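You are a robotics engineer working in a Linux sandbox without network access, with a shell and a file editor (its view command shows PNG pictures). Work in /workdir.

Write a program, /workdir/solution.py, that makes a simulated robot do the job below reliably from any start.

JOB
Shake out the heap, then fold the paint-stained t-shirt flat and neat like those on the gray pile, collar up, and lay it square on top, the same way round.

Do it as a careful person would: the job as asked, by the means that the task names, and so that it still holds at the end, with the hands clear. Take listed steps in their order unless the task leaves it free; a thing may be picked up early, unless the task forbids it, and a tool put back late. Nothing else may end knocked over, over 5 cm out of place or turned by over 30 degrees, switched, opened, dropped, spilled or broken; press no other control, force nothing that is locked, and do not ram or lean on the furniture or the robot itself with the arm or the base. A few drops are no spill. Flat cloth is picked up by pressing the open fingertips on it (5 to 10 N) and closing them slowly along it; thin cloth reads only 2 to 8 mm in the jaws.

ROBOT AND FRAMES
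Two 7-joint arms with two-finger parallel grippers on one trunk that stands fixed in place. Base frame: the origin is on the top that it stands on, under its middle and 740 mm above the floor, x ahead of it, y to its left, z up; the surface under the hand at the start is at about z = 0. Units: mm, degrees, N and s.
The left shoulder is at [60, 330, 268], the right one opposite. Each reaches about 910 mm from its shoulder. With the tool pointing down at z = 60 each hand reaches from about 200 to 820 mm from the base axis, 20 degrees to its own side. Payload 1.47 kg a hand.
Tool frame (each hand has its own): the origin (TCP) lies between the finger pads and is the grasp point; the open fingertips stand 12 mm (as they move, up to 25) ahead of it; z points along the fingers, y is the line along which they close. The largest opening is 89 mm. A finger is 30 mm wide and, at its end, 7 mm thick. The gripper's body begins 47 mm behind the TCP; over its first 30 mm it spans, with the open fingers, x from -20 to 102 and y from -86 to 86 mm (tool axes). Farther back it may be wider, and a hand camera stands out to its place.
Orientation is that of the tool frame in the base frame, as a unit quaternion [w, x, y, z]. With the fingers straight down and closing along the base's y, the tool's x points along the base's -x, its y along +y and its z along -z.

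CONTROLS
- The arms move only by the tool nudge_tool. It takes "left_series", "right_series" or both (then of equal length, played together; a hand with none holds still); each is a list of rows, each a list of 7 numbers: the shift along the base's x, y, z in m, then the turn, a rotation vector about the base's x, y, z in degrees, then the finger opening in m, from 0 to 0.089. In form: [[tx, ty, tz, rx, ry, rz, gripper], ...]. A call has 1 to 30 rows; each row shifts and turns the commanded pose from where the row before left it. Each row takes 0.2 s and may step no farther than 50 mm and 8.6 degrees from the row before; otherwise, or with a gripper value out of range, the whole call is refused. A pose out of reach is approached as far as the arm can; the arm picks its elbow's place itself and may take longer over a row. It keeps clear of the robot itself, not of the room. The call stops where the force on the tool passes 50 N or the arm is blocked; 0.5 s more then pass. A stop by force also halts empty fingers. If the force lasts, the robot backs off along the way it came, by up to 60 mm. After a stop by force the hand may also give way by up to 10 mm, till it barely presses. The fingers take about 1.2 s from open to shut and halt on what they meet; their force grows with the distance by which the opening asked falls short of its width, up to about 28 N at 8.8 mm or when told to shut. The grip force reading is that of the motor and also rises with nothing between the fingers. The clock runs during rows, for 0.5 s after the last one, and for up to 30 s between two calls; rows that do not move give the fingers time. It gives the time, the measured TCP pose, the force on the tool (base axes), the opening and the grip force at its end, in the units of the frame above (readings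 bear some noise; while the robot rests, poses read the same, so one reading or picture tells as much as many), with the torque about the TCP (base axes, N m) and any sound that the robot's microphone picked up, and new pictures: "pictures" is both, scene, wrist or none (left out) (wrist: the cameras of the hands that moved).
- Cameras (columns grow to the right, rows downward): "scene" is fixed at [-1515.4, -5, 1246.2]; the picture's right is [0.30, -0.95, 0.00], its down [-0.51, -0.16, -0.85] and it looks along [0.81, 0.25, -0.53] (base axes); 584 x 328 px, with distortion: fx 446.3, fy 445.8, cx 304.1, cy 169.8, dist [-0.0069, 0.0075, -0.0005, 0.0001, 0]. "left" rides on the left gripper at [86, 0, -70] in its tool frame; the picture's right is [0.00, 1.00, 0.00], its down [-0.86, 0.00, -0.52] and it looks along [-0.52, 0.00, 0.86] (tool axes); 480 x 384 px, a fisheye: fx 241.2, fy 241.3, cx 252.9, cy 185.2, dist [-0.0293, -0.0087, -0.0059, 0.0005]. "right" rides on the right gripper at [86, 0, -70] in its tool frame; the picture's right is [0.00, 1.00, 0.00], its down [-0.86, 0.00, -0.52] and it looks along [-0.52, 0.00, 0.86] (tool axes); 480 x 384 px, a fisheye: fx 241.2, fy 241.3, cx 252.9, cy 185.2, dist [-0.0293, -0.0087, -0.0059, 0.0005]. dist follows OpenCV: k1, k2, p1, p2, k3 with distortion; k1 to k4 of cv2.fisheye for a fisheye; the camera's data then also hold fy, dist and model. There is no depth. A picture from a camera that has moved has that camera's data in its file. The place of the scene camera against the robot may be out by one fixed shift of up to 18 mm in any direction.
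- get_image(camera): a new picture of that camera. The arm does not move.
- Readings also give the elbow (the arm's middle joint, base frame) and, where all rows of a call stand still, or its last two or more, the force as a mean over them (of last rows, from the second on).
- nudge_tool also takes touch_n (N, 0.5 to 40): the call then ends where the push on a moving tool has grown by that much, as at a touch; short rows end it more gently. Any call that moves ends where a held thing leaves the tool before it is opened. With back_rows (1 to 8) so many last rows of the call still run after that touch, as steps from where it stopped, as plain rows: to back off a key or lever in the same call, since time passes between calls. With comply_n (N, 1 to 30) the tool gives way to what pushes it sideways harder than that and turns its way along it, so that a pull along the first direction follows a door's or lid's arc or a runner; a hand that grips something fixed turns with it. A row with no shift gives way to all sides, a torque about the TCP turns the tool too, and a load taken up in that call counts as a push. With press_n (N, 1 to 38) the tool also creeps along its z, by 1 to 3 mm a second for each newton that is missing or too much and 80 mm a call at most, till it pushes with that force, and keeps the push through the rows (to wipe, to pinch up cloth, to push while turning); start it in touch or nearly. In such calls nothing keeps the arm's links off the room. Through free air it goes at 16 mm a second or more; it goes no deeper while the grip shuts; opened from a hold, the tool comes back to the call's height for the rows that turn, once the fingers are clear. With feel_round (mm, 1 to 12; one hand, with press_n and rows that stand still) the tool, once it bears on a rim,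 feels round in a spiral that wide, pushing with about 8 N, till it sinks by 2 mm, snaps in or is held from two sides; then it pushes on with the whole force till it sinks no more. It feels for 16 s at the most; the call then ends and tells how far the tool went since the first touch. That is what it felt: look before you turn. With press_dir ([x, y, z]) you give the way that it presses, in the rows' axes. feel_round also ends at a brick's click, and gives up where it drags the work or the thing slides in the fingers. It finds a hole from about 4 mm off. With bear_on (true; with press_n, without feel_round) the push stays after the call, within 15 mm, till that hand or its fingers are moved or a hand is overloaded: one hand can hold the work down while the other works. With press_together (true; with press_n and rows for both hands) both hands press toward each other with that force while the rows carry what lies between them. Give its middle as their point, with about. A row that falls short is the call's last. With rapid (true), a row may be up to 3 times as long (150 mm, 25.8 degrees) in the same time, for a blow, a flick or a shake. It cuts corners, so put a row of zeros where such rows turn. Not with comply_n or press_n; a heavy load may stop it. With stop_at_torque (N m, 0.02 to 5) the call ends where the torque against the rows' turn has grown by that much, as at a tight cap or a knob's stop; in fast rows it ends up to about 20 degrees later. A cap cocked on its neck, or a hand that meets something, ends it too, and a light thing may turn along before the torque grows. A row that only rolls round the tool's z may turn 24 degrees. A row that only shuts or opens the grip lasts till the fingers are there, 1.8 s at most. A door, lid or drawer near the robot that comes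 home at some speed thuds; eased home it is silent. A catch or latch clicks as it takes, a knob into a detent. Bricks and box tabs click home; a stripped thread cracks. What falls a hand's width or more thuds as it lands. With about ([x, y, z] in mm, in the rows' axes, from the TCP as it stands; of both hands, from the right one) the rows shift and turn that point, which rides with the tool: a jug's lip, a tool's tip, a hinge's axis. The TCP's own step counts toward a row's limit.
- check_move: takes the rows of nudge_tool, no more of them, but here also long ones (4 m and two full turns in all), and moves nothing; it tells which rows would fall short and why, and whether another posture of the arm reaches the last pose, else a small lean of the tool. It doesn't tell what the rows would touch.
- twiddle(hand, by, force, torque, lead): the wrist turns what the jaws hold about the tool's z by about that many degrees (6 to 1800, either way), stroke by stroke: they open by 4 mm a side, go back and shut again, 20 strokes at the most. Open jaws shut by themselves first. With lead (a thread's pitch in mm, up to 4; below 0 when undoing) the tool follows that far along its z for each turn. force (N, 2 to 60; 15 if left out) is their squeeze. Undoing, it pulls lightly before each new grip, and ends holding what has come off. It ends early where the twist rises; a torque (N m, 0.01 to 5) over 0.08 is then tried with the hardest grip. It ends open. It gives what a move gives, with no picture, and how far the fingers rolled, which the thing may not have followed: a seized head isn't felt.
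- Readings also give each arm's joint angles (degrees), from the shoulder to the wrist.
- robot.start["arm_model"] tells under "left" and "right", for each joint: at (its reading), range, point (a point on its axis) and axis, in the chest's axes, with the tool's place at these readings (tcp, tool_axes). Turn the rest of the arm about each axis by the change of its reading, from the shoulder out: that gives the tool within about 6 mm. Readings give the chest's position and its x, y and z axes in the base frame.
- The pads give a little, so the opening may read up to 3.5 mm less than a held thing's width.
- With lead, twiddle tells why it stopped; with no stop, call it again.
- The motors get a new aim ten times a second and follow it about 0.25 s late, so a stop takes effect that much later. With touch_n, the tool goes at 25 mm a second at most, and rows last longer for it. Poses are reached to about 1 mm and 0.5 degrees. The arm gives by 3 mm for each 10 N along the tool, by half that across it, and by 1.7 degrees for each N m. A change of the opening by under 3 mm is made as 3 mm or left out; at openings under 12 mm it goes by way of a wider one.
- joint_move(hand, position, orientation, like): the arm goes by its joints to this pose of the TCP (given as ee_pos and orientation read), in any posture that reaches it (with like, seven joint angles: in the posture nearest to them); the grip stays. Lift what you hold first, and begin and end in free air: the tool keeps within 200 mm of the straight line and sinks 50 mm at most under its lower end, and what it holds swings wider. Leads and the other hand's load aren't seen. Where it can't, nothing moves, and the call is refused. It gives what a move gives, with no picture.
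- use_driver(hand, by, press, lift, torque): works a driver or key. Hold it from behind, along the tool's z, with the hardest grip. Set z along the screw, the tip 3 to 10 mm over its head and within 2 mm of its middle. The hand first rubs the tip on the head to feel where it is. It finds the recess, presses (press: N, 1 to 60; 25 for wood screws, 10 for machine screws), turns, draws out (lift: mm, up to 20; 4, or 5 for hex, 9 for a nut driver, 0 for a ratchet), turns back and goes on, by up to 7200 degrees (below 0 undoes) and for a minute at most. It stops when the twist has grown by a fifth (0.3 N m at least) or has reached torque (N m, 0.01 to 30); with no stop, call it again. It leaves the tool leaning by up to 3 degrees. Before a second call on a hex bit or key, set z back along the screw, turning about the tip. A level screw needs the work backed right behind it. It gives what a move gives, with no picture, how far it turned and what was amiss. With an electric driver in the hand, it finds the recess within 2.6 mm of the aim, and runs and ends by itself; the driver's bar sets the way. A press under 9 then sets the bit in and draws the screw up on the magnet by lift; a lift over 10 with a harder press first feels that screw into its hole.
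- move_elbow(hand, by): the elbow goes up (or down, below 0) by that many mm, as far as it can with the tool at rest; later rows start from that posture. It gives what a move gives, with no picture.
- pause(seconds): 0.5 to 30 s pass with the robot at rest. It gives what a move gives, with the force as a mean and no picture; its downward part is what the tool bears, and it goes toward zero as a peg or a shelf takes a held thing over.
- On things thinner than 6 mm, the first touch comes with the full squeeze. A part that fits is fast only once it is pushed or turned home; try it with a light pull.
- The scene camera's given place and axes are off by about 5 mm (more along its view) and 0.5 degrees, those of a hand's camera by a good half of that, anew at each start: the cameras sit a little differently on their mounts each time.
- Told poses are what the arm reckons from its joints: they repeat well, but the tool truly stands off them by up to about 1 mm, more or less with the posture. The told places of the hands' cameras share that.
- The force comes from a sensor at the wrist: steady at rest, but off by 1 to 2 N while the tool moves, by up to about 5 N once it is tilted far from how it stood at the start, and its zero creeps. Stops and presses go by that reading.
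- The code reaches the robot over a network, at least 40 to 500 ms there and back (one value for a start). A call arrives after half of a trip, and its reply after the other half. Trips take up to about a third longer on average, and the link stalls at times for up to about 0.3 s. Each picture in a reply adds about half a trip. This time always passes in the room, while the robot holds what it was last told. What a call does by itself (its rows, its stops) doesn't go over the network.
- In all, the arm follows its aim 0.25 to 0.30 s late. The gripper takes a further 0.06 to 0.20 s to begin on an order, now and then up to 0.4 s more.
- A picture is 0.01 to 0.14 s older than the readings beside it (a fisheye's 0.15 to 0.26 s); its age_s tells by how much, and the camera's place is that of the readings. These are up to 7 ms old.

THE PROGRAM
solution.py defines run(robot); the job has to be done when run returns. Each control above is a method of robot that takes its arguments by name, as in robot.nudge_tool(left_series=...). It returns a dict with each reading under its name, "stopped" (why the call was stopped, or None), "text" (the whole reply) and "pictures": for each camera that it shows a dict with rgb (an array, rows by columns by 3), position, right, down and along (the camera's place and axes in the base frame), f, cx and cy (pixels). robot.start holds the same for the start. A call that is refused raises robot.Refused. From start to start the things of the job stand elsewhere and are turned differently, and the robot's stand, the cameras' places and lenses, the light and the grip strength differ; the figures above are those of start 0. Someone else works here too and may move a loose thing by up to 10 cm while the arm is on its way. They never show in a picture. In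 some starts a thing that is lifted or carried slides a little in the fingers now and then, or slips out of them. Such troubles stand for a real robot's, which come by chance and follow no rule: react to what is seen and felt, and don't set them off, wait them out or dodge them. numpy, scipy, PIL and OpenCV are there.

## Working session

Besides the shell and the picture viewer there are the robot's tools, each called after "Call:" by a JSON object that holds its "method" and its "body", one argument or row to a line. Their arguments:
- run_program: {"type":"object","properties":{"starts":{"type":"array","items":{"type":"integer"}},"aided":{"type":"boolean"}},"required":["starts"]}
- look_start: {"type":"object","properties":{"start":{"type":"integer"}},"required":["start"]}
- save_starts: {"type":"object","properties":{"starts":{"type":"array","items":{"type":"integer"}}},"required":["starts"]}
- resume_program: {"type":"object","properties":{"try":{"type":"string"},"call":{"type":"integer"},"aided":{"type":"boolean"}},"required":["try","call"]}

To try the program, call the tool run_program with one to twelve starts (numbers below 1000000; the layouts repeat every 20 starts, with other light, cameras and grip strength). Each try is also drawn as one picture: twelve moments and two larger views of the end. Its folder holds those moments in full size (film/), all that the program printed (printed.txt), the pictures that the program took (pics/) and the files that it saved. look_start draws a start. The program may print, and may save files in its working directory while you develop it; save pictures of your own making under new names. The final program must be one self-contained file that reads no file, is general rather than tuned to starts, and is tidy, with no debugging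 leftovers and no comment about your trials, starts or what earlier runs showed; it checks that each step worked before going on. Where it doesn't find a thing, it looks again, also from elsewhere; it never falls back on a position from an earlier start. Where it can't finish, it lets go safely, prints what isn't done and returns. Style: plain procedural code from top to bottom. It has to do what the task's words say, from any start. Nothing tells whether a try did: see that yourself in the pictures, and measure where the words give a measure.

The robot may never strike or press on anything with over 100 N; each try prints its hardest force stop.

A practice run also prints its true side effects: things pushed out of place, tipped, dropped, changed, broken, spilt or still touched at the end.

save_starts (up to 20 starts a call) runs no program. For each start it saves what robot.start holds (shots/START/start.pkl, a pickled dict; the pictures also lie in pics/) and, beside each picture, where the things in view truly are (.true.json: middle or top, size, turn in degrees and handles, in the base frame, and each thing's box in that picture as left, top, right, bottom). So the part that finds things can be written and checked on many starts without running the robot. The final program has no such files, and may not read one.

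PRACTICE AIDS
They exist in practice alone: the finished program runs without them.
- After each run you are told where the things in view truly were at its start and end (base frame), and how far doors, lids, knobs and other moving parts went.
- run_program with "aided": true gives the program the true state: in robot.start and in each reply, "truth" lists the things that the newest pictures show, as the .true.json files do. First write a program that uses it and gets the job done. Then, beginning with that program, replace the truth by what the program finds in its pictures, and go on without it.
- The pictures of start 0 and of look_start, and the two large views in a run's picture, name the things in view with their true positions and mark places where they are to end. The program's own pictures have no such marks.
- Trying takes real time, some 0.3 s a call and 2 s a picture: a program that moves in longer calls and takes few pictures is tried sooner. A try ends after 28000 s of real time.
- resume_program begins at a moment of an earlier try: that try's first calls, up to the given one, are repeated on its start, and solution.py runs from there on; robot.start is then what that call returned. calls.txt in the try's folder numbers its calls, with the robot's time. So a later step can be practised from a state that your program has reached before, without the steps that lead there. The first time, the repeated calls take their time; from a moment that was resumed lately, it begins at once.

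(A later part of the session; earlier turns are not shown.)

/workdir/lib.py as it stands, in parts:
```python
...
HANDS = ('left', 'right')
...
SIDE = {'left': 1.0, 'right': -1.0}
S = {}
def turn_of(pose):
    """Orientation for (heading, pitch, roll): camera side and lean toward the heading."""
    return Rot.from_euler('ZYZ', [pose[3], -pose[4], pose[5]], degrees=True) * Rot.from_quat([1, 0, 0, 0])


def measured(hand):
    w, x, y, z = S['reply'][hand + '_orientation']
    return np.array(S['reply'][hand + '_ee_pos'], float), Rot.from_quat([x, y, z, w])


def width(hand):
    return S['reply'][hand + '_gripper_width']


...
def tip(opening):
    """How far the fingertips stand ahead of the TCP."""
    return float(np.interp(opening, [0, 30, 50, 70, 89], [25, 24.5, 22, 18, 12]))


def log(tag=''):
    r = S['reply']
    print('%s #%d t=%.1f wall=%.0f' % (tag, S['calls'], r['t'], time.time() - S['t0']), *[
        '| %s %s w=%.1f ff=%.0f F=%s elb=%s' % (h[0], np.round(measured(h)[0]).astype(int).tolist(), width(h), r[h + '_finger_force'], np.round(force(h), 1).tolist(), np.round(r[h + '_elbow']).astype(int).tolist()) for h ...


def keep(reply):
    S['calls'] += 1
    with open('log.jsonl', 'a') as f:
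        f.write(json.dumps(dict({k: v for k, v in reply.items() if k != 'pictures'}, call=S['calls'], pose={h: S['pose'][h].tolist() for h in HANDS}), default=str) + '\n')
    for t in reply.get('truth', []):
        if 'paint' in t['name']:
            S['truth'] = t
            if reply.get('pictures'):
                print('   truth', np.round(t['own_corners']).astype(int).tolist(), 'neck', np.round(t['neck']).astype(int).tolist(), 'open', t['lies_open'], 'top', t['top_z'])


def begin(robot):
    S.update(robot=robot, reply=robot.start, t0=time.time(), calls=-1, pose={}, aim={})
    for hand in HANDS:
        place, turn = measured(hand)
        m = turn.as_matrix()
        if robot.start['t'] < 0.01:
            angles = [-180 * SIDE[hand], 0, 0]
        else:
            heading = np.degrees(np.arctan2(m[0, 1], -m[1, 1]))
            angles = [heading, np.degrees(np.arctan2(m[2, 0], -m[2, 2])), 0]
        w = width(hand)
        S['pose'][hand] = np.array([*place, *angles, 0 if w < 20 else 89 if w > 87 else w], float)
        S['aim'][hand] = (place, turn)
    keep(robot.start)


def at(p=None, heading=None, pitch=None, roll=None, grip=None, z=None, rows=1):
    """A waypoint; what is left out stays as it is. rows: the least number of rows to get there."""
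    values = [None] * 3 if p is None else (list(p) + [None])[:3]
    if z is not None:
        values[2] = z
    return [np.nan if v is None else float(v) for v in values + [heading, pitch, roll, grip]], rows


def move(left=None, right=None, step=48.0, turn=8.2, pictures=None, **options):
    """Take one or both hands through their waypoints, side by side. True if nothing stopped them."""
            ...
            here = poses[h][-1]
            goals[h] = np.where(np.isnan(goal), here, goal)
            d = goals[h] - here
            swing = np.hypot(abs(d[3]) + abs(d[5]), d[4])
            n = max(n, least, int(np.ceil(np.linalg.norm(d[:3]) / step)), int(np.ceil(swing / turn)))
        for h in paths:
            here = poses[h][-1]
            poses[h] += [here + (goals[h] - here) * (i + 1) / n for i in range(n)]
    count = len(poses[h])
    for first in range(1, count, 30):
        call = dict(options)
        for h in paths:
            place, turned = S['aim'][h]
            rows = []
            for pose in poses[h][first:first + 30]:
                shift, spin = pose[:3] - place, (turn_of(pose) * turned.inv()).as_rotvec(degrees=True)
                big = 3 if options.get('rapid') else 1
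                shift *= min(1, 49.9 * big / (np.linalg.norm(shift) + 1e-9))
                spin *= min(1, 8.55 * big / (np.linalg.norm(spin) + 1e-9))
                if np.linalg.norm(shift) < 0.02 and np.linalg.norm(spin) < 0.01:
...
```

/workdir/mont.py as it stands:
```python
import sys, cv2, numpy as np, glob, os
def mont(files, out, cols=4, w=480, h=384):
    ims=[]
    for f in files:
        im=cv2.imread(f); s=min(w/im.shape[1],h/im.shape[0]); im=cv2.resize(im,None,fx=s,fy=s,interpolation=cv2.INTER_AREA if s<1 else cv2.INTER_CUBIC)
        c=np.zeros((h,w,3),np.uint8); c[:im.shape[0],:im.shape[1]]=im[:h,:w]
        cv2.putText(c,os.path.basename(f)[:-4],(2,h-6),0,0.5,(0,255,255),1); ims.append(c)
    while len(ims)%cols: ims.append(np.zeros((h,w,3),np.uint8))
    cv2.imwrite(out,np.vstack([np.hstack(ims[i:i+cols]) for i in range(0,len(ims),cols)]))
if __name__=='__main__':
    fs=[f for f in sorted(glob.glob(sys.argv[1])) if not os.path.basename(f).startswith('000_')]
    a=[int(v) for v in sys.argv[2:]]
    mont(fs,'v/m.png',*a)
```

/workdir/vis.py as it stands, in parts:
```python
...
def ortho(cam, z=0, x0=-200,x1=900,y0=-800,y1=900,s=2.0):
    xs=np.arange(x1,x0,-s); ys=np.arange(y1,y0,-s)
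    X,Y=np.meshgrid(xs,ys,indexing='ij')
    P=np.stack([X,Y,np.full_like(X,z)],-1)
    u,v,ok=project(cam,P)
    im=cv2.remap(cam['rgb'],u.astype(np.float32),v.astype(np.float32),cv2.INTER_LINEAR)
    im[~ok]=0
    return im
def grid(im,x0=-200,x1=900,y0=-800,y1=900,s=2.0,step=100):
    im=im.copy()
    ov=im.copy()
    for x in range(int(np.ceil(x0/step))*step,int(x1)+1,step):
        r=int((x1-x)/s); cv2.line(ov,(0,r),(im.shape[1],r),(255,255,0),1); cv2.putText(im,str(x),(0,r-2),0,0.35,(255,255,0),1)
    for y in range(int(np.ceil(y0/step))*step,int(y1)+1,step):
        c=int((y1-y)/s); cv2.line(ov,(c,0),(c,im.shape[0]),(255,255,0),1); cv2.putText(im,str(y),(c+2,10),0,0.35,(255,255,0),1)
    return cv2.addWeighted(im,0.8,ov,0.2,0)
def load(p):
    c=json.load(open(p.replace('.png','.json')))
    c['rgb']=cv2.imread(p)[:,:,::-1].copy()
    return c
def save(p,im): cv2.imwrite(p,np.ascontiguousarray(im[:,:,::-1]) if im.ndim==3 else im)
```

```bash
cd /workdir; python3 -c "
from vis import *
import glob
k=dict(x0=0,x1=760,y0=-560,y1=800,s=2.0)
ims=[]
for i in (0,2,4):
    fs=sorted(glob.glob(f'runs/005_start{i}/pics/*.png'))
    fs=[f for f in fs if '000_' not in f][:2]
    ims.append(np.hstack([grid(ortho(load(f),**k),**k) for f in fs]))
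save('v/o.png',np.vstack(ims))
for i in range(20):
    s=pickle.load(open(f'shots/{i}/start.pkl','rb'))
    out=[]
    for h in ('left','right'):
        o=ortho(s['pictures'][h],x0=370,x1=560,y0=-300,y1=100).reshape(-1,3); t=np.median(o,0)
        tr=[t for t in json.load(open(f'shots/{i}/pics/000_left.true.json'))['things'] if 'folded' in t['name']][0]['centre']
        o=ortho(s['pictures'][h],z=48,x0=tr[0],x1=tr[0]+100,y0=tr[1]-100,y1=tr[1]-20).reshape(-1,3); c=np.median(o,0)
        out+=[t,c,np.round(np.log(t/c),2)]
    if i%2==0: print(i,*out)
"
```

```text
0 [119. 103.  81.] [140. 149. 153.] [-0.16 -0.37 -0.64] [118.  98.  77.] [135. 136. 137.] [-0.13 -0.33 -0.58]
2 [119. 100.  79.] [152. 157. 164.] [-0.24 -0.45 -0.73] [114.  99.  80.] [154. 162. 169.] [-0.3  -0.49 -0.75]
4 [107.  89.  67.] [128. 132. 133.] [-0.18 -0.39 -0.69] [120.  99.  75.] [151. 151. 148.] [-0.23 -0.42 -0.68]
6 [113.  92.  67.] [134. 135. 131.] [-0.17 -0.38 -0.67] [120.  99.  77.] [0. 0. 0.] [inf inf inf]
8 [109.  88.  63.] [150. 150. 144.] [-0.32 -0.53 -0.83] [126. 104.  78.] [156. 156. 151.] [-0.21 -0.41 -0.66]
10 [118. 102.  80.] [148. 156. 163.] [-0.23 -0.42 -0.71] [123. 105.  84.] [153. 157. 161.] [-0.22 -0.4  -0.65]
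12 [99. 78. 57.] [126. 124. 121.] [-0.24 -0.46 -0.75] [107.  89.  67.] [129. 129. 126.] [-0.19 -0.37 -0.63]
14 [137. 115.  93.] [154. 160. 169.] [-0.12 -0.33 -0.6 ] [135. 118.  99.] [151. 160. 169.] [-0.11 -0.3  -0.53]
16 [127. 108.  86.] [151. 158. 165.] [-0.17 -0.38 -0.65] [127. 112.  93.] [149. 157. 166.] [-0.16 -0.34 -0.58]
18 [118. 100.  77.] [140. 145. 148.] [-0.17 -0.37 -0.65] [110.  91.  73.] [131. 132. 135.] [-0.17 -0.37 -0.61]<string>:18: RuntimeWarning: divide by zero encountered in divide
```

View /workdir/v/o.png

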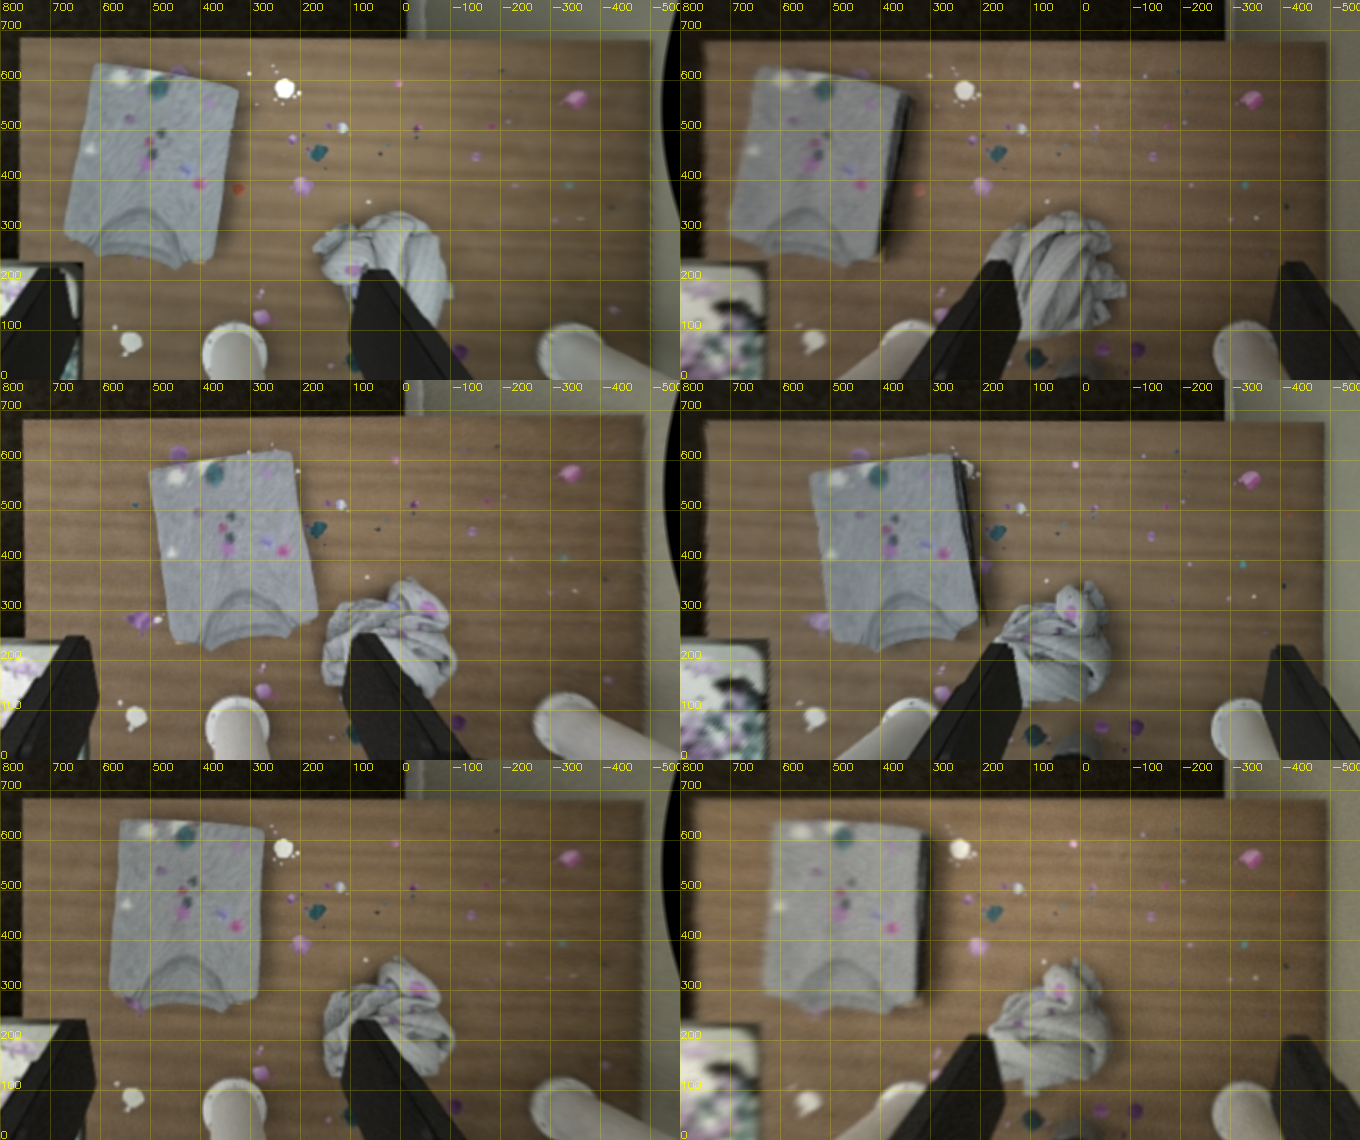

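```bash
cd /workdir; cat > arm.py <<'EOF'


def chain(hand, q):
    """Tool place and axes, and each joint's point and axis, at the joint angles q."""
    model = S['arms'][hand]
    turn, shift, points, axes = np.eye(3), S['chest'].copy(), [], []
    for point, axis, angle in zip(model['point'], model['axis'], np.radians(q - model['at'])):
        points.append(turn @ point + shift)
        axes.append(turn @ axis)
        own = cv2.Rodrigues(axis * angle)[0]
        shift = shift + turn @ (point - own @ point)
        turn = turn @ own
    return turn @ model['tcp'] + shift, turn @ model['tool_axes'].T, np.array(points), np.array(axes)


def solve(hand, q, pose, drift=0.0, rounds=3):
    """The least change of q that reaches the pose; drift swings the elbow toward +y on the way."""
    low, high = S['arms'][hand]['range'].T
    aim = turn_of(pose).as_matrix()
    for k in range(rounds):
        place, turn, points, axes = chain(hand, q)
        error = np.r_[pose[:3] - place, 300 * cv2.Rodrigues(aim @ turn.T)[0].ravel()]
        miss = np.linalg.norm(error)
        jacobian = np.vstack([np.cross(axes, place - points).T, 300 * axes.T])
        change = np.degrees(jacobian.T @ np.linalg.solve(jacobian @ jacobian.T + 400 * np.eye(6), error * min(1, 90 / (miss + 1e-9))))
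        if drift and k == 0:
            idle = np.linalg.svd(jacobian)[2][-1]
            swing = idle[:3] @ np.cross(axes[:3], points[3] - points[:3])
            outward = np.cross(points[4] - points[0], points[3] - points[0])
            change += drift * idle * -np.sign(swing @ outward)
        q = np.clip(q + change, low, high)
    return q, miss


def wall_gap(q):
    """How far the right arm's elbow, forearm and wrist stay from the wall beside it."""
    _, _, points, axes = chain('right', q)
    bulge = points[3] - 115 * axes[3]
    return min(bulge[1] - 35, (bulge + 0.4 * (points[4] - points[3]))[1] - 35, points[3][1] - 60, points[4][1] - 85) - WALL


def joints(hand):
    return np.array(S['reply'][hand + '_joint angles'], float)
EOF
python3 - <<'EOF'
s=open('/workdir/lib.py').read()
s=s.replace("S = {}\n","WALL = -500.0\nS = {}\n")
s=s.replace("    keep(robot.start)","""    S['chest'] = np.array(robot.start['chest position'], float)
    S['arms'] = {h: {k: np.array(v, float) for k, v in robot.start['arm_model'][h].items()} for h in HANDS}
    for model in S['arms'].values():
        model['axis'] /= np.linalg.norm(model['axis'], axis=1, keepdims=True)
    keep(robot.start)""")
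open('/workdir/lib.py','w').write(s)
EOF
cat > e.py <<'EOF'
def run(robot):
    begin(robot)
    k = {406.5: 0, 386.6: 1, 345.3: 2, 386.2: 3, 405.6: 4, 396.1: 5}[robot.start['left_ee_pos'][0]]
    def jm(hand, pose, q):
        x, y, z, w = turn_of(pose).as_quat()
        S['reply'] = robot.joint_move(hand=hand, position=[float(v) for v in pose[:3]], orientation=[w, x, y, z], like=[float(v) for v in q])
        S['pose'][hand][:6] = pose[:6]; S['aim'][hand] = measured(hand)
        print('asked', np.round(q), 'got', joints(hand), 't', S['reply']['t'], measured(hand)[0], S['reply'][hand + '_elbow'], 'gap', round(wall_gap(joints('right'))))
    move(left=at((400, 330, 400), 0), right=at((420, -200, 400), 0)); log('turned')
    print(joints('right'), wall_gap(joints('right')))
    q = joints('right')
    for i in range(4):
        q, _ = solve('right', q, S['pose']['right'], drift=10)
    jm('right', S['pose']['right'].copy(), q)
    if k == 0:
        for by in (-20, -20, 15):
            S['reply'] = robot.move_elbow(hand='right', by=by)
            print(joints('right'), 't', S['reply']['t'], measured('right')[0], S['reply']['right_elbow'], 'gap', round(wall_gap(joints('right'))))
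    for rep in range(2):
      for p in [((420, 50, 100), 45, 0), ((520, 0, 880), 35, 85), ((450, -350, 400), 0, 20), ((450, -370, 650), 0, 45), ((600, -370, 750), 0, 60), ((250, -370, 100), 0, 0), ((250, -250, 100), 90, 0), ((250, -250, 100), -90, 0), ((600, -350, 100), 0, 0), ((400, -130, 500), 0, 12)]:
        q = joints('right'); a = S['pose']['right'].copy(); b = a.copy(); b[:3] = p[0]; b[3:5] = p[1:]
        gaps = []
        for s in np.linspace(0, 1, 25):
            q, miss = solve('right', q, a + (b - a) * s); gaps.append(wall_gap(q))
        if min(gaps) < 10:
            print('skip', p, round(min(gaps))); continue
        move(right=at(*p))
        if k: print(p, 'gap', round(min(gaps)), round(wall_gap(joints('right'))), np.round(joints('right')).astype(int).tolist(), 'err', np.abs(q - joints('right')).max().round(), S['reply']['right_elbow'])
EOF
cat lib.py arm.py e.py > solution.py
```

```text
(no output)
```

Call:
{"method": "run_program", "body": {
  "starts": [0,1]
}}

```text
start 0: the program ran to its end; ended at 59 s after 21 calls; force stops 0; side effects: none; picture: runs/006_start0/film.png
truly, at the start (base frame, mm): paint-stained t-shirt middle [230.0, 40.0, 40.0], its own corners (two of the hem, then the upper outer ends) [[167.0, -87.0, 2.0], [223.0, 41.0, 1.0], [291.0, -59.0, 2.0], [146.0, -16.0, 1.0]], the middle of its top edge [267.0, 177.0, 2.0], 13% lying open; folded gray t-shirt middle [423.0, 487.0, 38.0], turned 80.0 degrees; folded gray t-shirt middle [426.0, 490.0, 19.0], turned 79.0 degrees; shirt board middle [422.0, 491.0, 5.0], turned 80.0 degrees
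truly, at the end (base frame, mm): paint-stained t-shirt middle [230.0, 40.0, 40.0], its own corners (two of the hem, then the upper outer ends) [[167.0, -87.0, 2.0], [223.0, 41.0, 1.0], [291.0, -59.0, 2.0], [146.0, -16.0, 1.0]], the middle of its top edge [267.0, 177.0, 2.0], 13% lying open; folded gray t-shirt middle [423.0, 487.0, 38.0], turned 80.0 degrees; folded gray t-shirt middle [426.0, 490.0, 19.0], turned 79.0 degrees; shirt board middle [422.0, 491.0, 5.0], turned 80.0 degrees
turned #1 t=5.0 wall=11 | l [400, 331, 401] w=88.8 ff=0 F=[0.3, 0.0, 0.0] elb=[-15, 357, 555] | r [420, -199, 400] w=88.8 ff=0 F=[-0.1, -0.1, 0.4] elb=[24, -328, 564]
[  9.5 -16.9   8.3 105.7   2.7  91.2  17.7] 26.98662420500864
asked [-21. -21.  31. 106.  11.  92.  10.] got [-20.5 -20.8  31.3 105.7  10.5  92.    9.6] t 6.4 [ 419.4 -200.   400.5] [11.9, -283.0, 557.9] gap 71
[-46.7 -29.9  47.3 104.9  21.5  95.7  -1.2] t 7.7 [ 419.7 -199.8  400.4] [9.0, -220.0, 540.0] gap 138
[-56.2 -35.6  50.9 104.3  27.1  98.7  -6.6] t 8.7 [ 419.8 -200.4  400.4] [14.1, -188.2, 526.0] gap 175
[-50.7 -32.   49.  104.6  23.7  96.8  -3.4] t 9.7 [ 419.8 -200.2  400.4] [11.0, -206.8, 534.9] gap 153
skip ((600, -350, 100), 0, 0) -39
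skip ((600, -370, 750), 0, 60) 6
skip ((250, -250, 100), 90, 0) -39
skip ((600, -350, 100), 0, 0) -39

start 1: the program ran to its end; ended at 49 s after 16 calls; force stops 0; side effects: none; picture: runs/006_start1/film.png
truly, at the start (base frame, mm): paint-stained t-shirt middle [230.0, 40.0, 40.0], its own corners (two of the hem, then the upper outer ends) [[289.0, -88.0, 2.0], [225.0, 35.0, 1.0], [346.0, 25.0, 2.0], [221.0, -61.0, 1.0]], the middle of its top edge [147.0, 155.0, 2.0], 13% lying open; folded gray t-shirt middle [412.0, 409.0, 38.0], turned 93.0 degrees; folded gray t-shirt middle [415.0, 412.0, 19.0], turned 92.0 degrees; shirt board middle [410.0, 413.0, 5.0], turned 93.0 degrees
truly, at the end (base frame, mm): paint-stained t-shirt middle [230.0, 40.0, 40.0], its own corners (two of the hem, then the upper outer ends) [[289.0, -88.0, 2.0], [225.0, 35.0, 1.0], [346.0, 25.0, 2.0], [221.0, -61.0, 1.0]], the middle of its top edge [147.0, 155.0, 2.0], 13% lying open; folded gray t-shirt middle [412.0, 409.0, 38.0], turned 93.0 degrees; folded gray t-shirt middle [415.0, 412.0, 19.0], turned 92.0 degrees; shirt board middle [410.0, 413.0, 5.0], turned 93.0 degrees
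turned #1 t=5.0 wall=9 | l [400, 329, 401] w=88.7 ff=0 F=[-0.1, 0.1, -0.3] elb=[-10, 390, 551] | r [420, -199, 400] w=88.7 ff=0 F=[-0.2, 0.3, -0.1] elb=[23, -329, 563]
[  9.7 -17.1   8.2 105.9   2.4  90.9  17.6] 26.542659926574515
asked [-21. -21.  31. 106.  11.  92.  10.] got [-21.1 -20.8  31.7 105.7  10.8  92.1   9.2] t 6.5 [ 419.9 -200.1  400.2] [12.1, -282.1, 558.0] gap 71
((420, 50, 100), 45, 0) gap 71 112 [5, 27, 46, 113, -25, 50, 19] err 1.0 [221.8, -279.2, 513.0]
((520, 0, 880), 35, 85) gap 72 115 [2, 14, 53, 39, -28, 48, 10] err 5.0 [158.9, -285.1, 545.0]
((450, -350, 400), 0, 20) gap 69 64 [-26, -34, 16, 124, 14, 69, -14] err 4.0 [-42.0, -263.1, 540.1]
((450, -370, 650), 0, 45) gap 52 51 [-26, -31, 8, 93, 17, 75, -15] err 1.0 [-32.2, -277.0, 546.1]
skip ((600, -370, 750), 0, 60) 8
((250, -370, 100), 0, 0) gap 51 75 [-22, -55, 15, 179, 15, 56, -21] err 1.0 [-130.9, -239.1, 477.9]
skip ((250, -250, 100), 90, 0) -11
((250, -250, 100), -90, 0) gap 73 98 [-7, -56, 38, 175, 36, 60, 87] err 11.0 [-154.1, -272.0, 467.0]
skip ((600, -350, 100), 0, 0) -38
((400, -130, 500), 0, 12) gap 55 54 [0, -19, 26, 91, 3, 95, 25] err 1.0 [10.9, -307.3, 561.2]
((420, 50, 100), 45, 0) gap 53 126 [14, 24, 36, 114, -18, 48, 15] err 1.0 [204.0, -263.2, 520.0]
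((520, 0, 880), 35, 85) gap 61 108 [12, 12, 36, 40, -18, 46, 7] err 5.0 [152.1, -279.2, 545.9]
((450, -350, 400), 0, 20) gap 38 40 [-14, -32, 8, 124, 7, 68, -9] err 1.0 [-47.9, -294.9, 543.1]
((450, -370, 650), 0, 45) gap 29 28 [-13, -30, 2, 93, 9, 73, -10] err 1.0 [-40.2, -303.9, 547.0]
skip ((600, -370, 750), 0, 60) 6
((250, -370, 100), 0, 0) gap 27 49 [-14, -55, 5, 179, 5, 55, -14] err 1.0 [-140.8, -273.0, 480.0]
skip ((250, -250, 100), 90, 0) -43
((250, -250, 100), -90, 0) gap 49 105 [-8, -57, 40, 175, 38, 61, 86] err 2.0 [-155.9, -266.2, 463.0]
skip ((600, -350, 100), 0, 0) -43
((400, -130, 500), 0, 12) gap 58 56 [-2, -19, 27, 91, 3, 95, 25] err 2.0 [9.2, -304.2, 560.1]
```

```bash
cd /workdir; python3 - <<'EOF'
s=open('/workdir/lib.py').read()
s=s.replace("    count = len(poses[h])\n","    count = len(poses[h])\n    if 'right' in paths:\n        keep_off_wall(poses['right'])\n")
open('/workdir/lib.py','w').write(s)
EOF
cat >> arm.py <<'EOF'


def keep_off_wall(poses):
    """Swing the right elbow inward first if these poses would bring the arm near the wall."""
    postures, gaps = [joints('right')], []
    for _ in range(8):
        q, gap = postures[-1], np.inf
        for pose in poses[1:]:
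            q, _ = solve('right', q, pose, rounds=2)
            gap = min(gap, wall_gap(q))
        gaps.append(gap)
        if gap > (18 if len(gaps) == 1 else 35):
            break
        postures.append(solve('right', solve('right', postures[-1], poses[0], drift=9)[0], poses[0], drift=9)[0])
    best = int(np.argmax(gaps))
    if gaps[best] < 18:
        print('   WALL', np.round(gaps), np.round(poses[0]), np.round(poses[-1]))
    if gaps[best] < 0:
        raise RuntimeError('wall')
    if best:
        heights = [chain('right', q)[2][3][2] for q in postures[:best + 1]]
        if heights[1] < heights[0] - 3:
            S['reply'] = S['robot'].move_elbow(hand='right', by=float(heights[-1] - heights[0]))
        else:
            place, turned = S['aim']['right']
            x, y, z, w = map(float, turned.as_quat())
            S['reply'] = S['robot'].joint_move(hand='right', position=place.tolist(), orientation=[w, x, y, z], like=postures[best].tolist())
        keep(S['reply'])
        print('   swivel', best, np.round(gaps), np.round(heights), 'err', np.abs(joints('right') - postures[best]).max().round())
EOF
cat > see.py <<'EOF'


CELL = 2.0
FAR, NEAR, LEFT, RIGHT = 700.0, 60.0, 780.0, -520.0
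GX, GY = np.meshgrid(np.arange(FAR, NEAR, -CELL), np.arange(LEFT, RIGHT, -CELL), indexing='ij')
TABLE = (GX < 668) & (GY > -486) & (GY < 742) & ~((GX < 250) & (GY > 605))


def cell_of(points):
    points = np.asarray(points, float)
    return np.stack([(LEFT - points[..., 1]) / CELL, (FAR - points[..., 0]) / CELL], -1)


def place_of(cells):
    cells = np.asarray(cells, float)
    return np.stack([FAR - cells[..., 1] * CELL, LEFT - cells[..., 0] * CELL], -1)


def disc(radius):
    size = 2 * int(round(radius / CELL)) + 1
    return cv2.getStructuringElement(cv2.MORPH_ELLIPSE, (size, size))


def morph(mask, how, radius):
    return cv2.morphologyEx(mask.astype(np.uint8), how, disc(radius)) > 0


def polygon(points):
    mask = np.zeros(GX.shape, np.uint8)
    cv2.fillPoly(mask, [np.round(cell_of(points) * 8).astype(np.int32)], 1, shift=3)
    return mask > 0


def project(pic, points):
    """Pixels of points in a fisheye picture, and their angles from its axis."""
    d = (points - np.array(pic['position'])) @ np.array([pic['right'], pic['down'], pic['along']]).T
    across = np.hypot(d[..., 0], d[..., 1]) + 1e-9
    angle = np.arctan2(across, d[..., 2])
    scale = angle * np.polyval(list(pic['dist'])[::-1] + [1], np.minimum(angle, 1.3) ** 2) / across
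    return pic['f'] * scale * d[..., 0] + pic['cx'], pic['fy'] * scale * d[..., 1] + pic['cy'], angle


def robot_pixels(pic, hand):
    """Where the robot itself may show in the picture of that hand's camera."""
    mask = np.zeros(pic['rgb'].shape[:2], np.uint8)
    mask[312:] = 1
    place, turned = measured(hand)
    half = width(hand) / 2
    for side in (-1, 1):
        corners = [(x, side * y, z) for x in (-17, 17) for y, z in ((half - 3, tip(2 * half) + 3), (half + 10, tip(2 * half) + 3), (half - 3, -45), (half + 22, -20), (half + 48, -45))]
        u, v, _ = project(pic, place + turned.apply(corners))
        cv2.fillConvexPoly(mask, cv2.convexHull(np.c_[u, v].astype(np.int32)), 1)
    mask = cv2.dilate(mask, np.ones((7, 7), np.uint8))
    limbs = [((10, 0, 0), (10, 0, 900), 55)]
    for h in HANDS:
        tcp, turn, points, axes = chain(h, joints(h))
        limbs += [(points[0] * [1, 1, 0], points[0], 72), (points[0], points[3], 95)]
        if h != hand:
            body = tcp - 85 * turn[:, 2] + 30 * turn[:, 0]
            limbs += [(points[3], points[4], 125), (points[4], body, 95), (body, tcp - 15 * turn[:, 2], 45 + width(h) / 2)]
    for a, b, radius in limbs:
        beads = np.linspace(a, b, 12)
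        for u, v, angle, distance in zip(*project(pic, beads), np.linalg.norm(beads - pic['position'], axis=1)):
            if angle < 1.5 and distance > radius:
                cv2.circle(mask, (int(u), int(v)), int(pic['f'] * np.arcsin(radius / distance) * 1.1), 1, -1)
    return mask


def top_view(pic, z=0.0):
    """The picture as a map of the level z, and where that map is good."""
    u, v, angle = project(pic, np.dstack([GX, GY, np.full_like(GX, z)]))
    u, v = u.astype(np.float32), v.astype(np.float32)
    image = cv2.remap(pic['rgb'].astype(np.float32), u, v, cv2.INTER_LINEAR)
    hidden = cv2.remap(pic['robot'], u, v, cv2.INTER_NEAREST, borderValue=1) > 0
    return image, ~hidden & (angle < 0.97) & (v > 2)


def not_wood(image, seen):
    """What lacks the table's brown."""
    tone = np.log(cv2.GaussianBlur(image, (0, 0), 1.0) + 4)
    brown = 0.5 * tone[..., 0] + tone[..., 1] - 1.5 * tone[..., 2]
    values = brown[seen & TABLE]
    wood = np.median(values[values > np.percentile(values, 92) - 0.15])
    return (brown < wood - 0.22) & seen & TABLE


def pieces(mask, least):
    """The connected parts of at least that area (mm2), holes filled, largest first."""
    contours = [c for c in cv2.findContours(mask.astype(np.uint8), cv2.RETR_EXTERNAL, cv2.CHAIN_APPROX_NONE)[0] if cv2.contourArea(c) * CELL ** 2 >= least]
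    return [cv2.drawContours(np.zeros(GX.shape, np.uint8), [c], -1, 1, -1) > 0 for c in sorted(contours, key=cv2.contourArea, reverse=True)]


def shot(hand):
    pic = picture(hand)
    pic['robot'] = robot_pixels(pic, hand)
    return pic


def points_of(mask):
    return np.c_[GX[mask], GY[mask]]


def pile_shadow(pic, margin=12):
    """The part of the table's map that the pile covers or hides."""
    eye = np.array(pic['position'])
    corners = S['pile_corners']
    both = np.vstack([corners, eye[:2] + (corners - eye[:2]) * eye[2] / (eye[2] - 50)])
    return morph(polygon(cv2.convexHull(both.astype(np.float32))[:, 0]), cv2.MORPH_DILATE, margin)


def see_shirt(pics, z=3.0):
    """Maps of the shirt on the table from these pictures: image, cloth, and where the answer is known."""
    image, gray, known = np.zeros(GX.shape + (3,), np.float32), np.zeros(GX.shape, bool), np.zeros(GX.shape, bool)
    for pic in pics:
        view, seen = top_view(pic, z)
        new = seen & TABLE & ~pile_shadow(pic) & ~known
        image[~known & seen], gray[new] = view[~known & seen], not_wood(view, seen)[new]
        known |= new
    spots = S['spots'] & known
    known &= ~spots
    share = cv2.GaussianBlur((gray & known).astype(np.float32), (0, 0), 6) / (cv2.GaussianBlur(known.astype(np.float32), (0, 0), 6) + 1e-6)
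    found = pieces(morph(gray & (known | (spots & (share > 0.5))), cv2.MORPH_OPEN, 4), 2500)
    cloth = np.any(found, 0) if found else np.zeros(GX.shape, bool)
    return dict(image=image, cloth=cloth, known=known)


def draw(view, name, marks=(), lines=()):
    im = np.clip(view['image'] * 1.25, 0, 255).astype(np.uint8)
    im[~view['known']] = im[~view['known']] * 0.7
    cv2.drawContours(im, cv2.findContours(view['cloth'].astype(np.uint8), cv2.RETR_EXTERNAL, cv2.CHAIN_APPROX_NONE)[0], -1, (0, 255, 0), 1)
    for p in marks:
        cv2.circle(im, tuple(int(v) for v in cell_of(p[:2])), 4, (255, 0, 0), -1)
    for l in lines:
        cv2.polylines(im, [np.round(cell_of(l)).astype(np.int32)], True, (255, 255, 0), 1)
    if 'truth' in S:
        for p, t in zip(S['truth']['own_corners'] + [S['truth']['neck']], 'HHSSN'):
            cv2.putText(im, t, tuple(int(v) for v in cell_of(p[:2]) + [-4, 4]), 0, 0.4, (0, 0, 255) if p[2] < 60 else (0, 255, 255), 1)
    cv2.imwrite('d%03d_%s.png' % (S['calls'], name), im[:, :, ::-1])
EOF
cat > act.py <<'EOF'


def unit(degrees):
    return np.array([np.cos(np.radians(degrees)), np.sin(np.radians(degrees))])


def bearing(vector):
    return float(np.degrees(np.arctan2(vector[1], vector[0])))


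def wrap(degrees, period=360.0):
    return (degrees + period / 2) % period - period / 2


def from_shoulder(hand, point):
    return np.asarray(point[:2], float) - [60, 330 * SIDE[hand]]


def pinch_path(point, heading, pitch=0.0, opening=60.0, level=0.0, above=130.0):
    """Waypoints that come down on a point, press the fingertips on it and close them along it."""
    lean = np.radians(pitch)

    def tcp(gap):
        return (*(np.asarray(point[:2]) - unit(heading) * tip(gap) * np.sin(lean)), level + tip(gap) * np.cos(lean) + 13 * abs(np.sin(lean)))
    x, y, z = tcp(opening)
    path = [at((x, y, z + above), heading, pitch, 0, opening), at(z=z + 10), at(z=z), at()]
    return path + [at(tcp(gap), grip=gap) for gap in np.linspace(opening, 0, int(np.ceil(opening / 12)) + 1)[1:]] + [at(rows=3)]


def holds(hand):
    return width(hand) > 0.8


def shake(hands, stroke=(0, 0, -110), times=2):
    paths = {h: [at(S['pose'][h][:3] + stroke), at(), at(S['pose'][h][:3]), at()] * times + [at(rows=2)] for h in hands}
    move(**paths, rapid=True, step=149)


def tip_of(view, direction, inset=22.0):
    """The cloth's farthest tip in that direction: a point just inside it, and the way it points."""
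    points = points_of(morph(view['cloth'], cv2.MORPH_OPEN, 6))
    end = points[np.argmax(points @ direction)]
    inward = points[np.linalg.norm(points - end, axis=1) < 60].mean(0) - end
    inward /= np.linalg.norm(inward)
    return end + inset * inward, bearing(-inward)


def heading_for(hand, point, along, slack=35.0):
    """The handiest heading within slack of a line."""
    handy = bearing(from_shoulder(hand, point))
    off = wrap(along - handy, 180)
    return handy + np.sign(off) * max(0, abs(off) - slack)


def first_look():
    move(left=at((400, 330, 500), 0, 12), right=at((400, -100, 500), 0, 12), rapid=True, step=60, turn=14)
    pics = [shot('left'), shot('right')]
    view, seen = top_view(pics[0], 48)
    found = pieces(morph(not_wood(view, seen), cv2.MORPH_OPEN, 36), 20000)
    box = cv2.minAreaRect(points_of(morph(found[0], cv2.MORPH_DILATE, 4)).astype(np.float32))
    print('pile', np.round(np.r_[box[0], box[1], box[2]]))
    S['pile_corners'] = cv2.boxPoints(box).astype(float)
    S['spots'] = np.zeros(GX.shape, bool)
    spots = np.zeros(GX.shape, bool)
    for pic in pics:
        view, seen = top_view(pic)
        gray = not_wood(view, seen) & ~pile_shadow(pic, 4)
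        spots |= gray & ~morph(morph(gray, cv2.MORPH_OPEN, 30), cv2.MORPH_DILATE, 36)
    S['spots'] = morph(spots, cv2.MORPH_DILATE, 6)
    return pics
EOF
cat > e.py <<'EOF'


def run(robot):
    begin(robot)
    pics = first_look()
    view = see_shirt(pics[::-1], 20)
    middle = points_of(view['cloth']).mean(0)
    point, along = tip_of(view, unit(0), 25)
    draw(view, 'heap', [point])
    move(left=pinch_path(point, heading_for('left', point, along), above=170) + [at(z=150)], right=at((480, -330, 600), 0, 40)); log('rim')
    move(left=[at((400, 50, 600), -38, 35), at((450, 100, 930), -30, 88)]); log('up')
    shake(['left']); log('shaken')
    move(left=[at((450, -270, 250), -55, 25), at((440, -300, 130)), at(grip=60), at((430, -100, 400), -30, 12, grip=89)]); log('laid')
    move(left=at((400, 400, 400), 0, 0), right=at((400, -50, 500), 20, 12)); log('look')
    view = see_shirt([shot('right')], 10)
    point, along = tip_of(view, unit(90))
    draw(view, 'tip1', [point])
    move(right=pinch_path(point, heading_for('right', point, along)) + [at(z=150)]); log('E1')
    move(right=[at((480, 0, 600), 38, 40), at((500, 30, 900), 38, 85)]); log('up')
    shake(['right']); log('shaken')
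    move(right=[at((470, -340, 480), 0, 30), at(z=400)], left=at((400, 150, 500), -20, 12)); log('laid')
    view = see_shirt([shot('left')], 10)
    point, along = tip_of(view, unit(90))
    draw(view, 'tip2', [point])
    move(left=pinch_path(point, heading_for('left', point, along)) + [at(z=150)]); log('E2')
    move(left=[at((500, 200, 550), 0, 40), at((580, 330, 740), 0, 60)], right=[at((520, -340, 600), 0, 45), at((580, -340, 740), 0, 60)]); log('both')
    shake(HANDS); log('shaken'); picture('scene')
    move(left=at((330, 330, 330), 0, 25), right=at((330, -340, 330), 0, 25)); log('laid')
    view = see_shirt([shot('left'), shot('right')], 10)
    draw(view, 'tip3')
EOF
echo 'cat lib.py arm.py see.py act.py e.py > solution.py' > b.sh; sh b.sh
cat > t1.py <<'EOF'
import pickle, json, glob, numpy as np, cv2, os, vis
exec(open('solution.py').read())
class R: pass
os.makedirs('tmp',exist_ok=True); os.chdir('tmp')
for i in (0,2,4):
    r=R(); r.start=pickle.load(open(f'../shots/{i}/start.pkl','rb')); begin(r)
    L=[json.loads(l) for l in open(f'../runs/005_start{i}/log.jsonl')]; S['reply']=L[2]
    fs=[f for f in sorted(glob.glob(f'../runs/005_start{i}/pics/*.png')) if '000_' not in f][:2]
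    q=[vis.load(f) for f in fs]
    picture=lambda c: q.pop(0); move=lambda **k: None
    t=time.time(); pics=first_look(); view=see_shirt(pics[::-1],20); p,a=tip_of(view,unit(0)); print(time.time()-t)
    S['calls']=i; draw(view,'t',[p])
    im=pics[1]['rgb'].copy(); im[pics[1]['robot']>0]=im[pics[1]['robot']>0]//2+np.array([80,0,0],np.uint8); vis.save(f'd{i:03d}_u.png',im)
EOF
python3 t1.py; python3 -c "
from mont import *
mont(sorted(glob.glob('tmp/d*.png')),'v/m.png',2,650,320)"
```

```text
pile [436. 487. 295. 370.  80.]
0.12977051734924316
pile [427. 336. 360. 291.   7.]
0.11130690574645996
pile [451. 423. 289. 365.  87.]
0.10795211791992188
```

View /workdir/v/m.png

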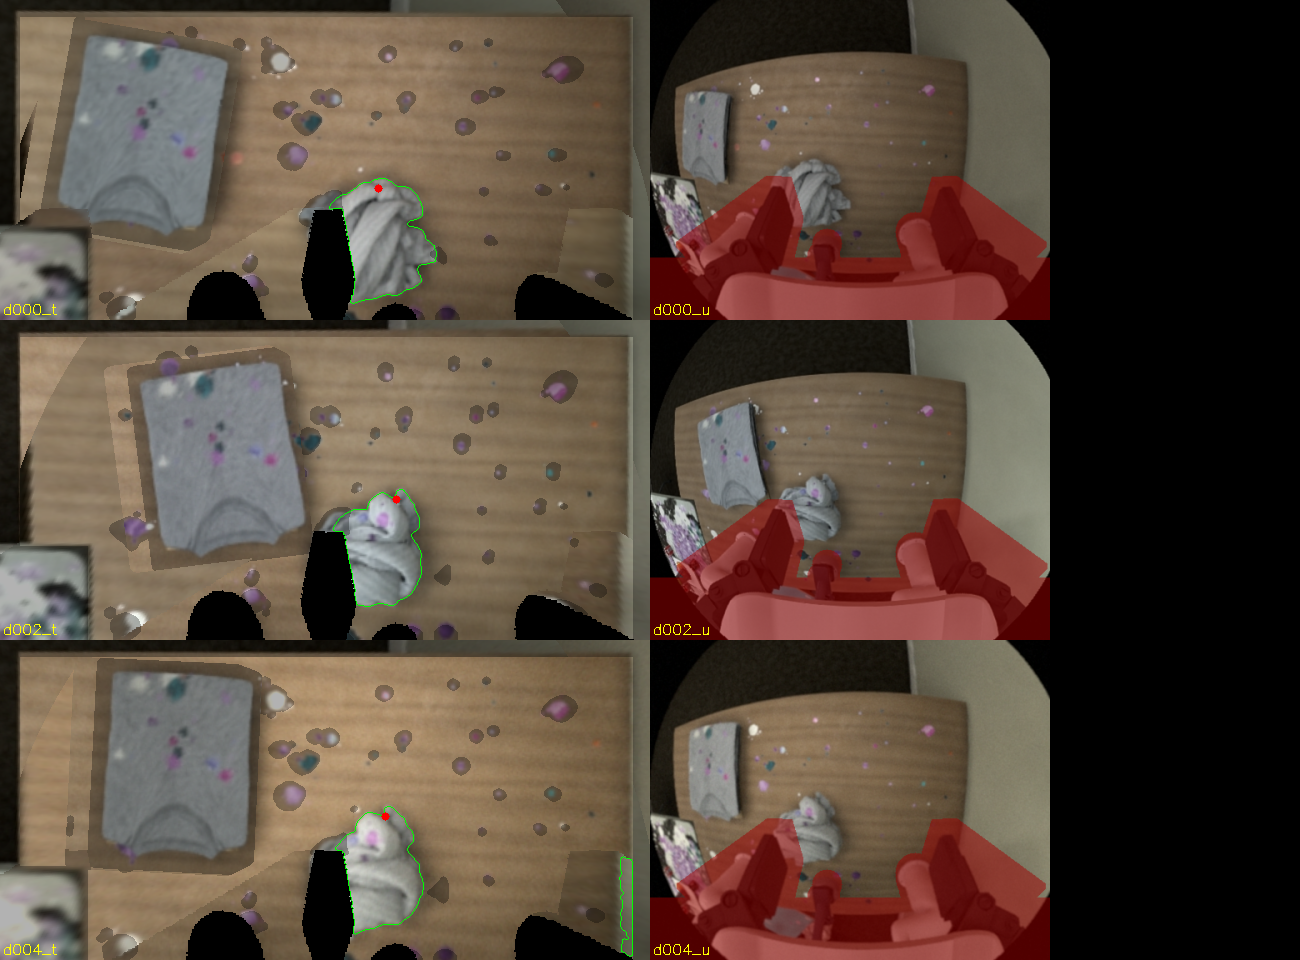

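```bash
cd /workdir; python3 - <<'EOF'
s=open('lib.py').read()
s=s.replace("S = {}\n","""S = {}
_print = print


def print(*a, **k):
    with open('out.txt', 'a') as f:
        _print(*a, file=f)
""",1)
open('lib.py','w').write(s)
s=open('see.py').read()
s=s.replace("(GX < 668) & (GY > -486) & (GY < 742)","(GX < 664) & (GY > -478) & (GY < 738)")
s=s.replace("    cloth = np.any(found, 0) if","    found = [f for f in found if morph(f, cv2.MORPH_ERODE, 14).any()]\n    cloth = np.any(found, 0) if")
open('see.py','w').write(s)
s=open('act.py').read()
s=s.replace("""    spots = np.zeros(GX.shape, bool)
    for pic""","""    spots, large = np.zeros(GX.shape, bool), np.zeros(GX.shape, bool)
    for pic""")
s=s.replace("""        spots |= gray & ~morph(morph(gray, cv2.MORPH_OPEN, 30), cv2.MORPH_DILATE, 36)
    S['spots'] = morph(spots, cv2.MORPH_DILATE, 6)""","""        spots |= gray
        for piece in pieces(gray, 4000):
            large |= piece
    S['spots'] = morph(spots & ~morph(large, cv2.MORPH_DILATE, 10), cv2.MORPH_DILATE, 6)""")
open('act.py','w').write(s)
EOF
sh b.sh; python3 t1.py
```

```text
(no output)
```

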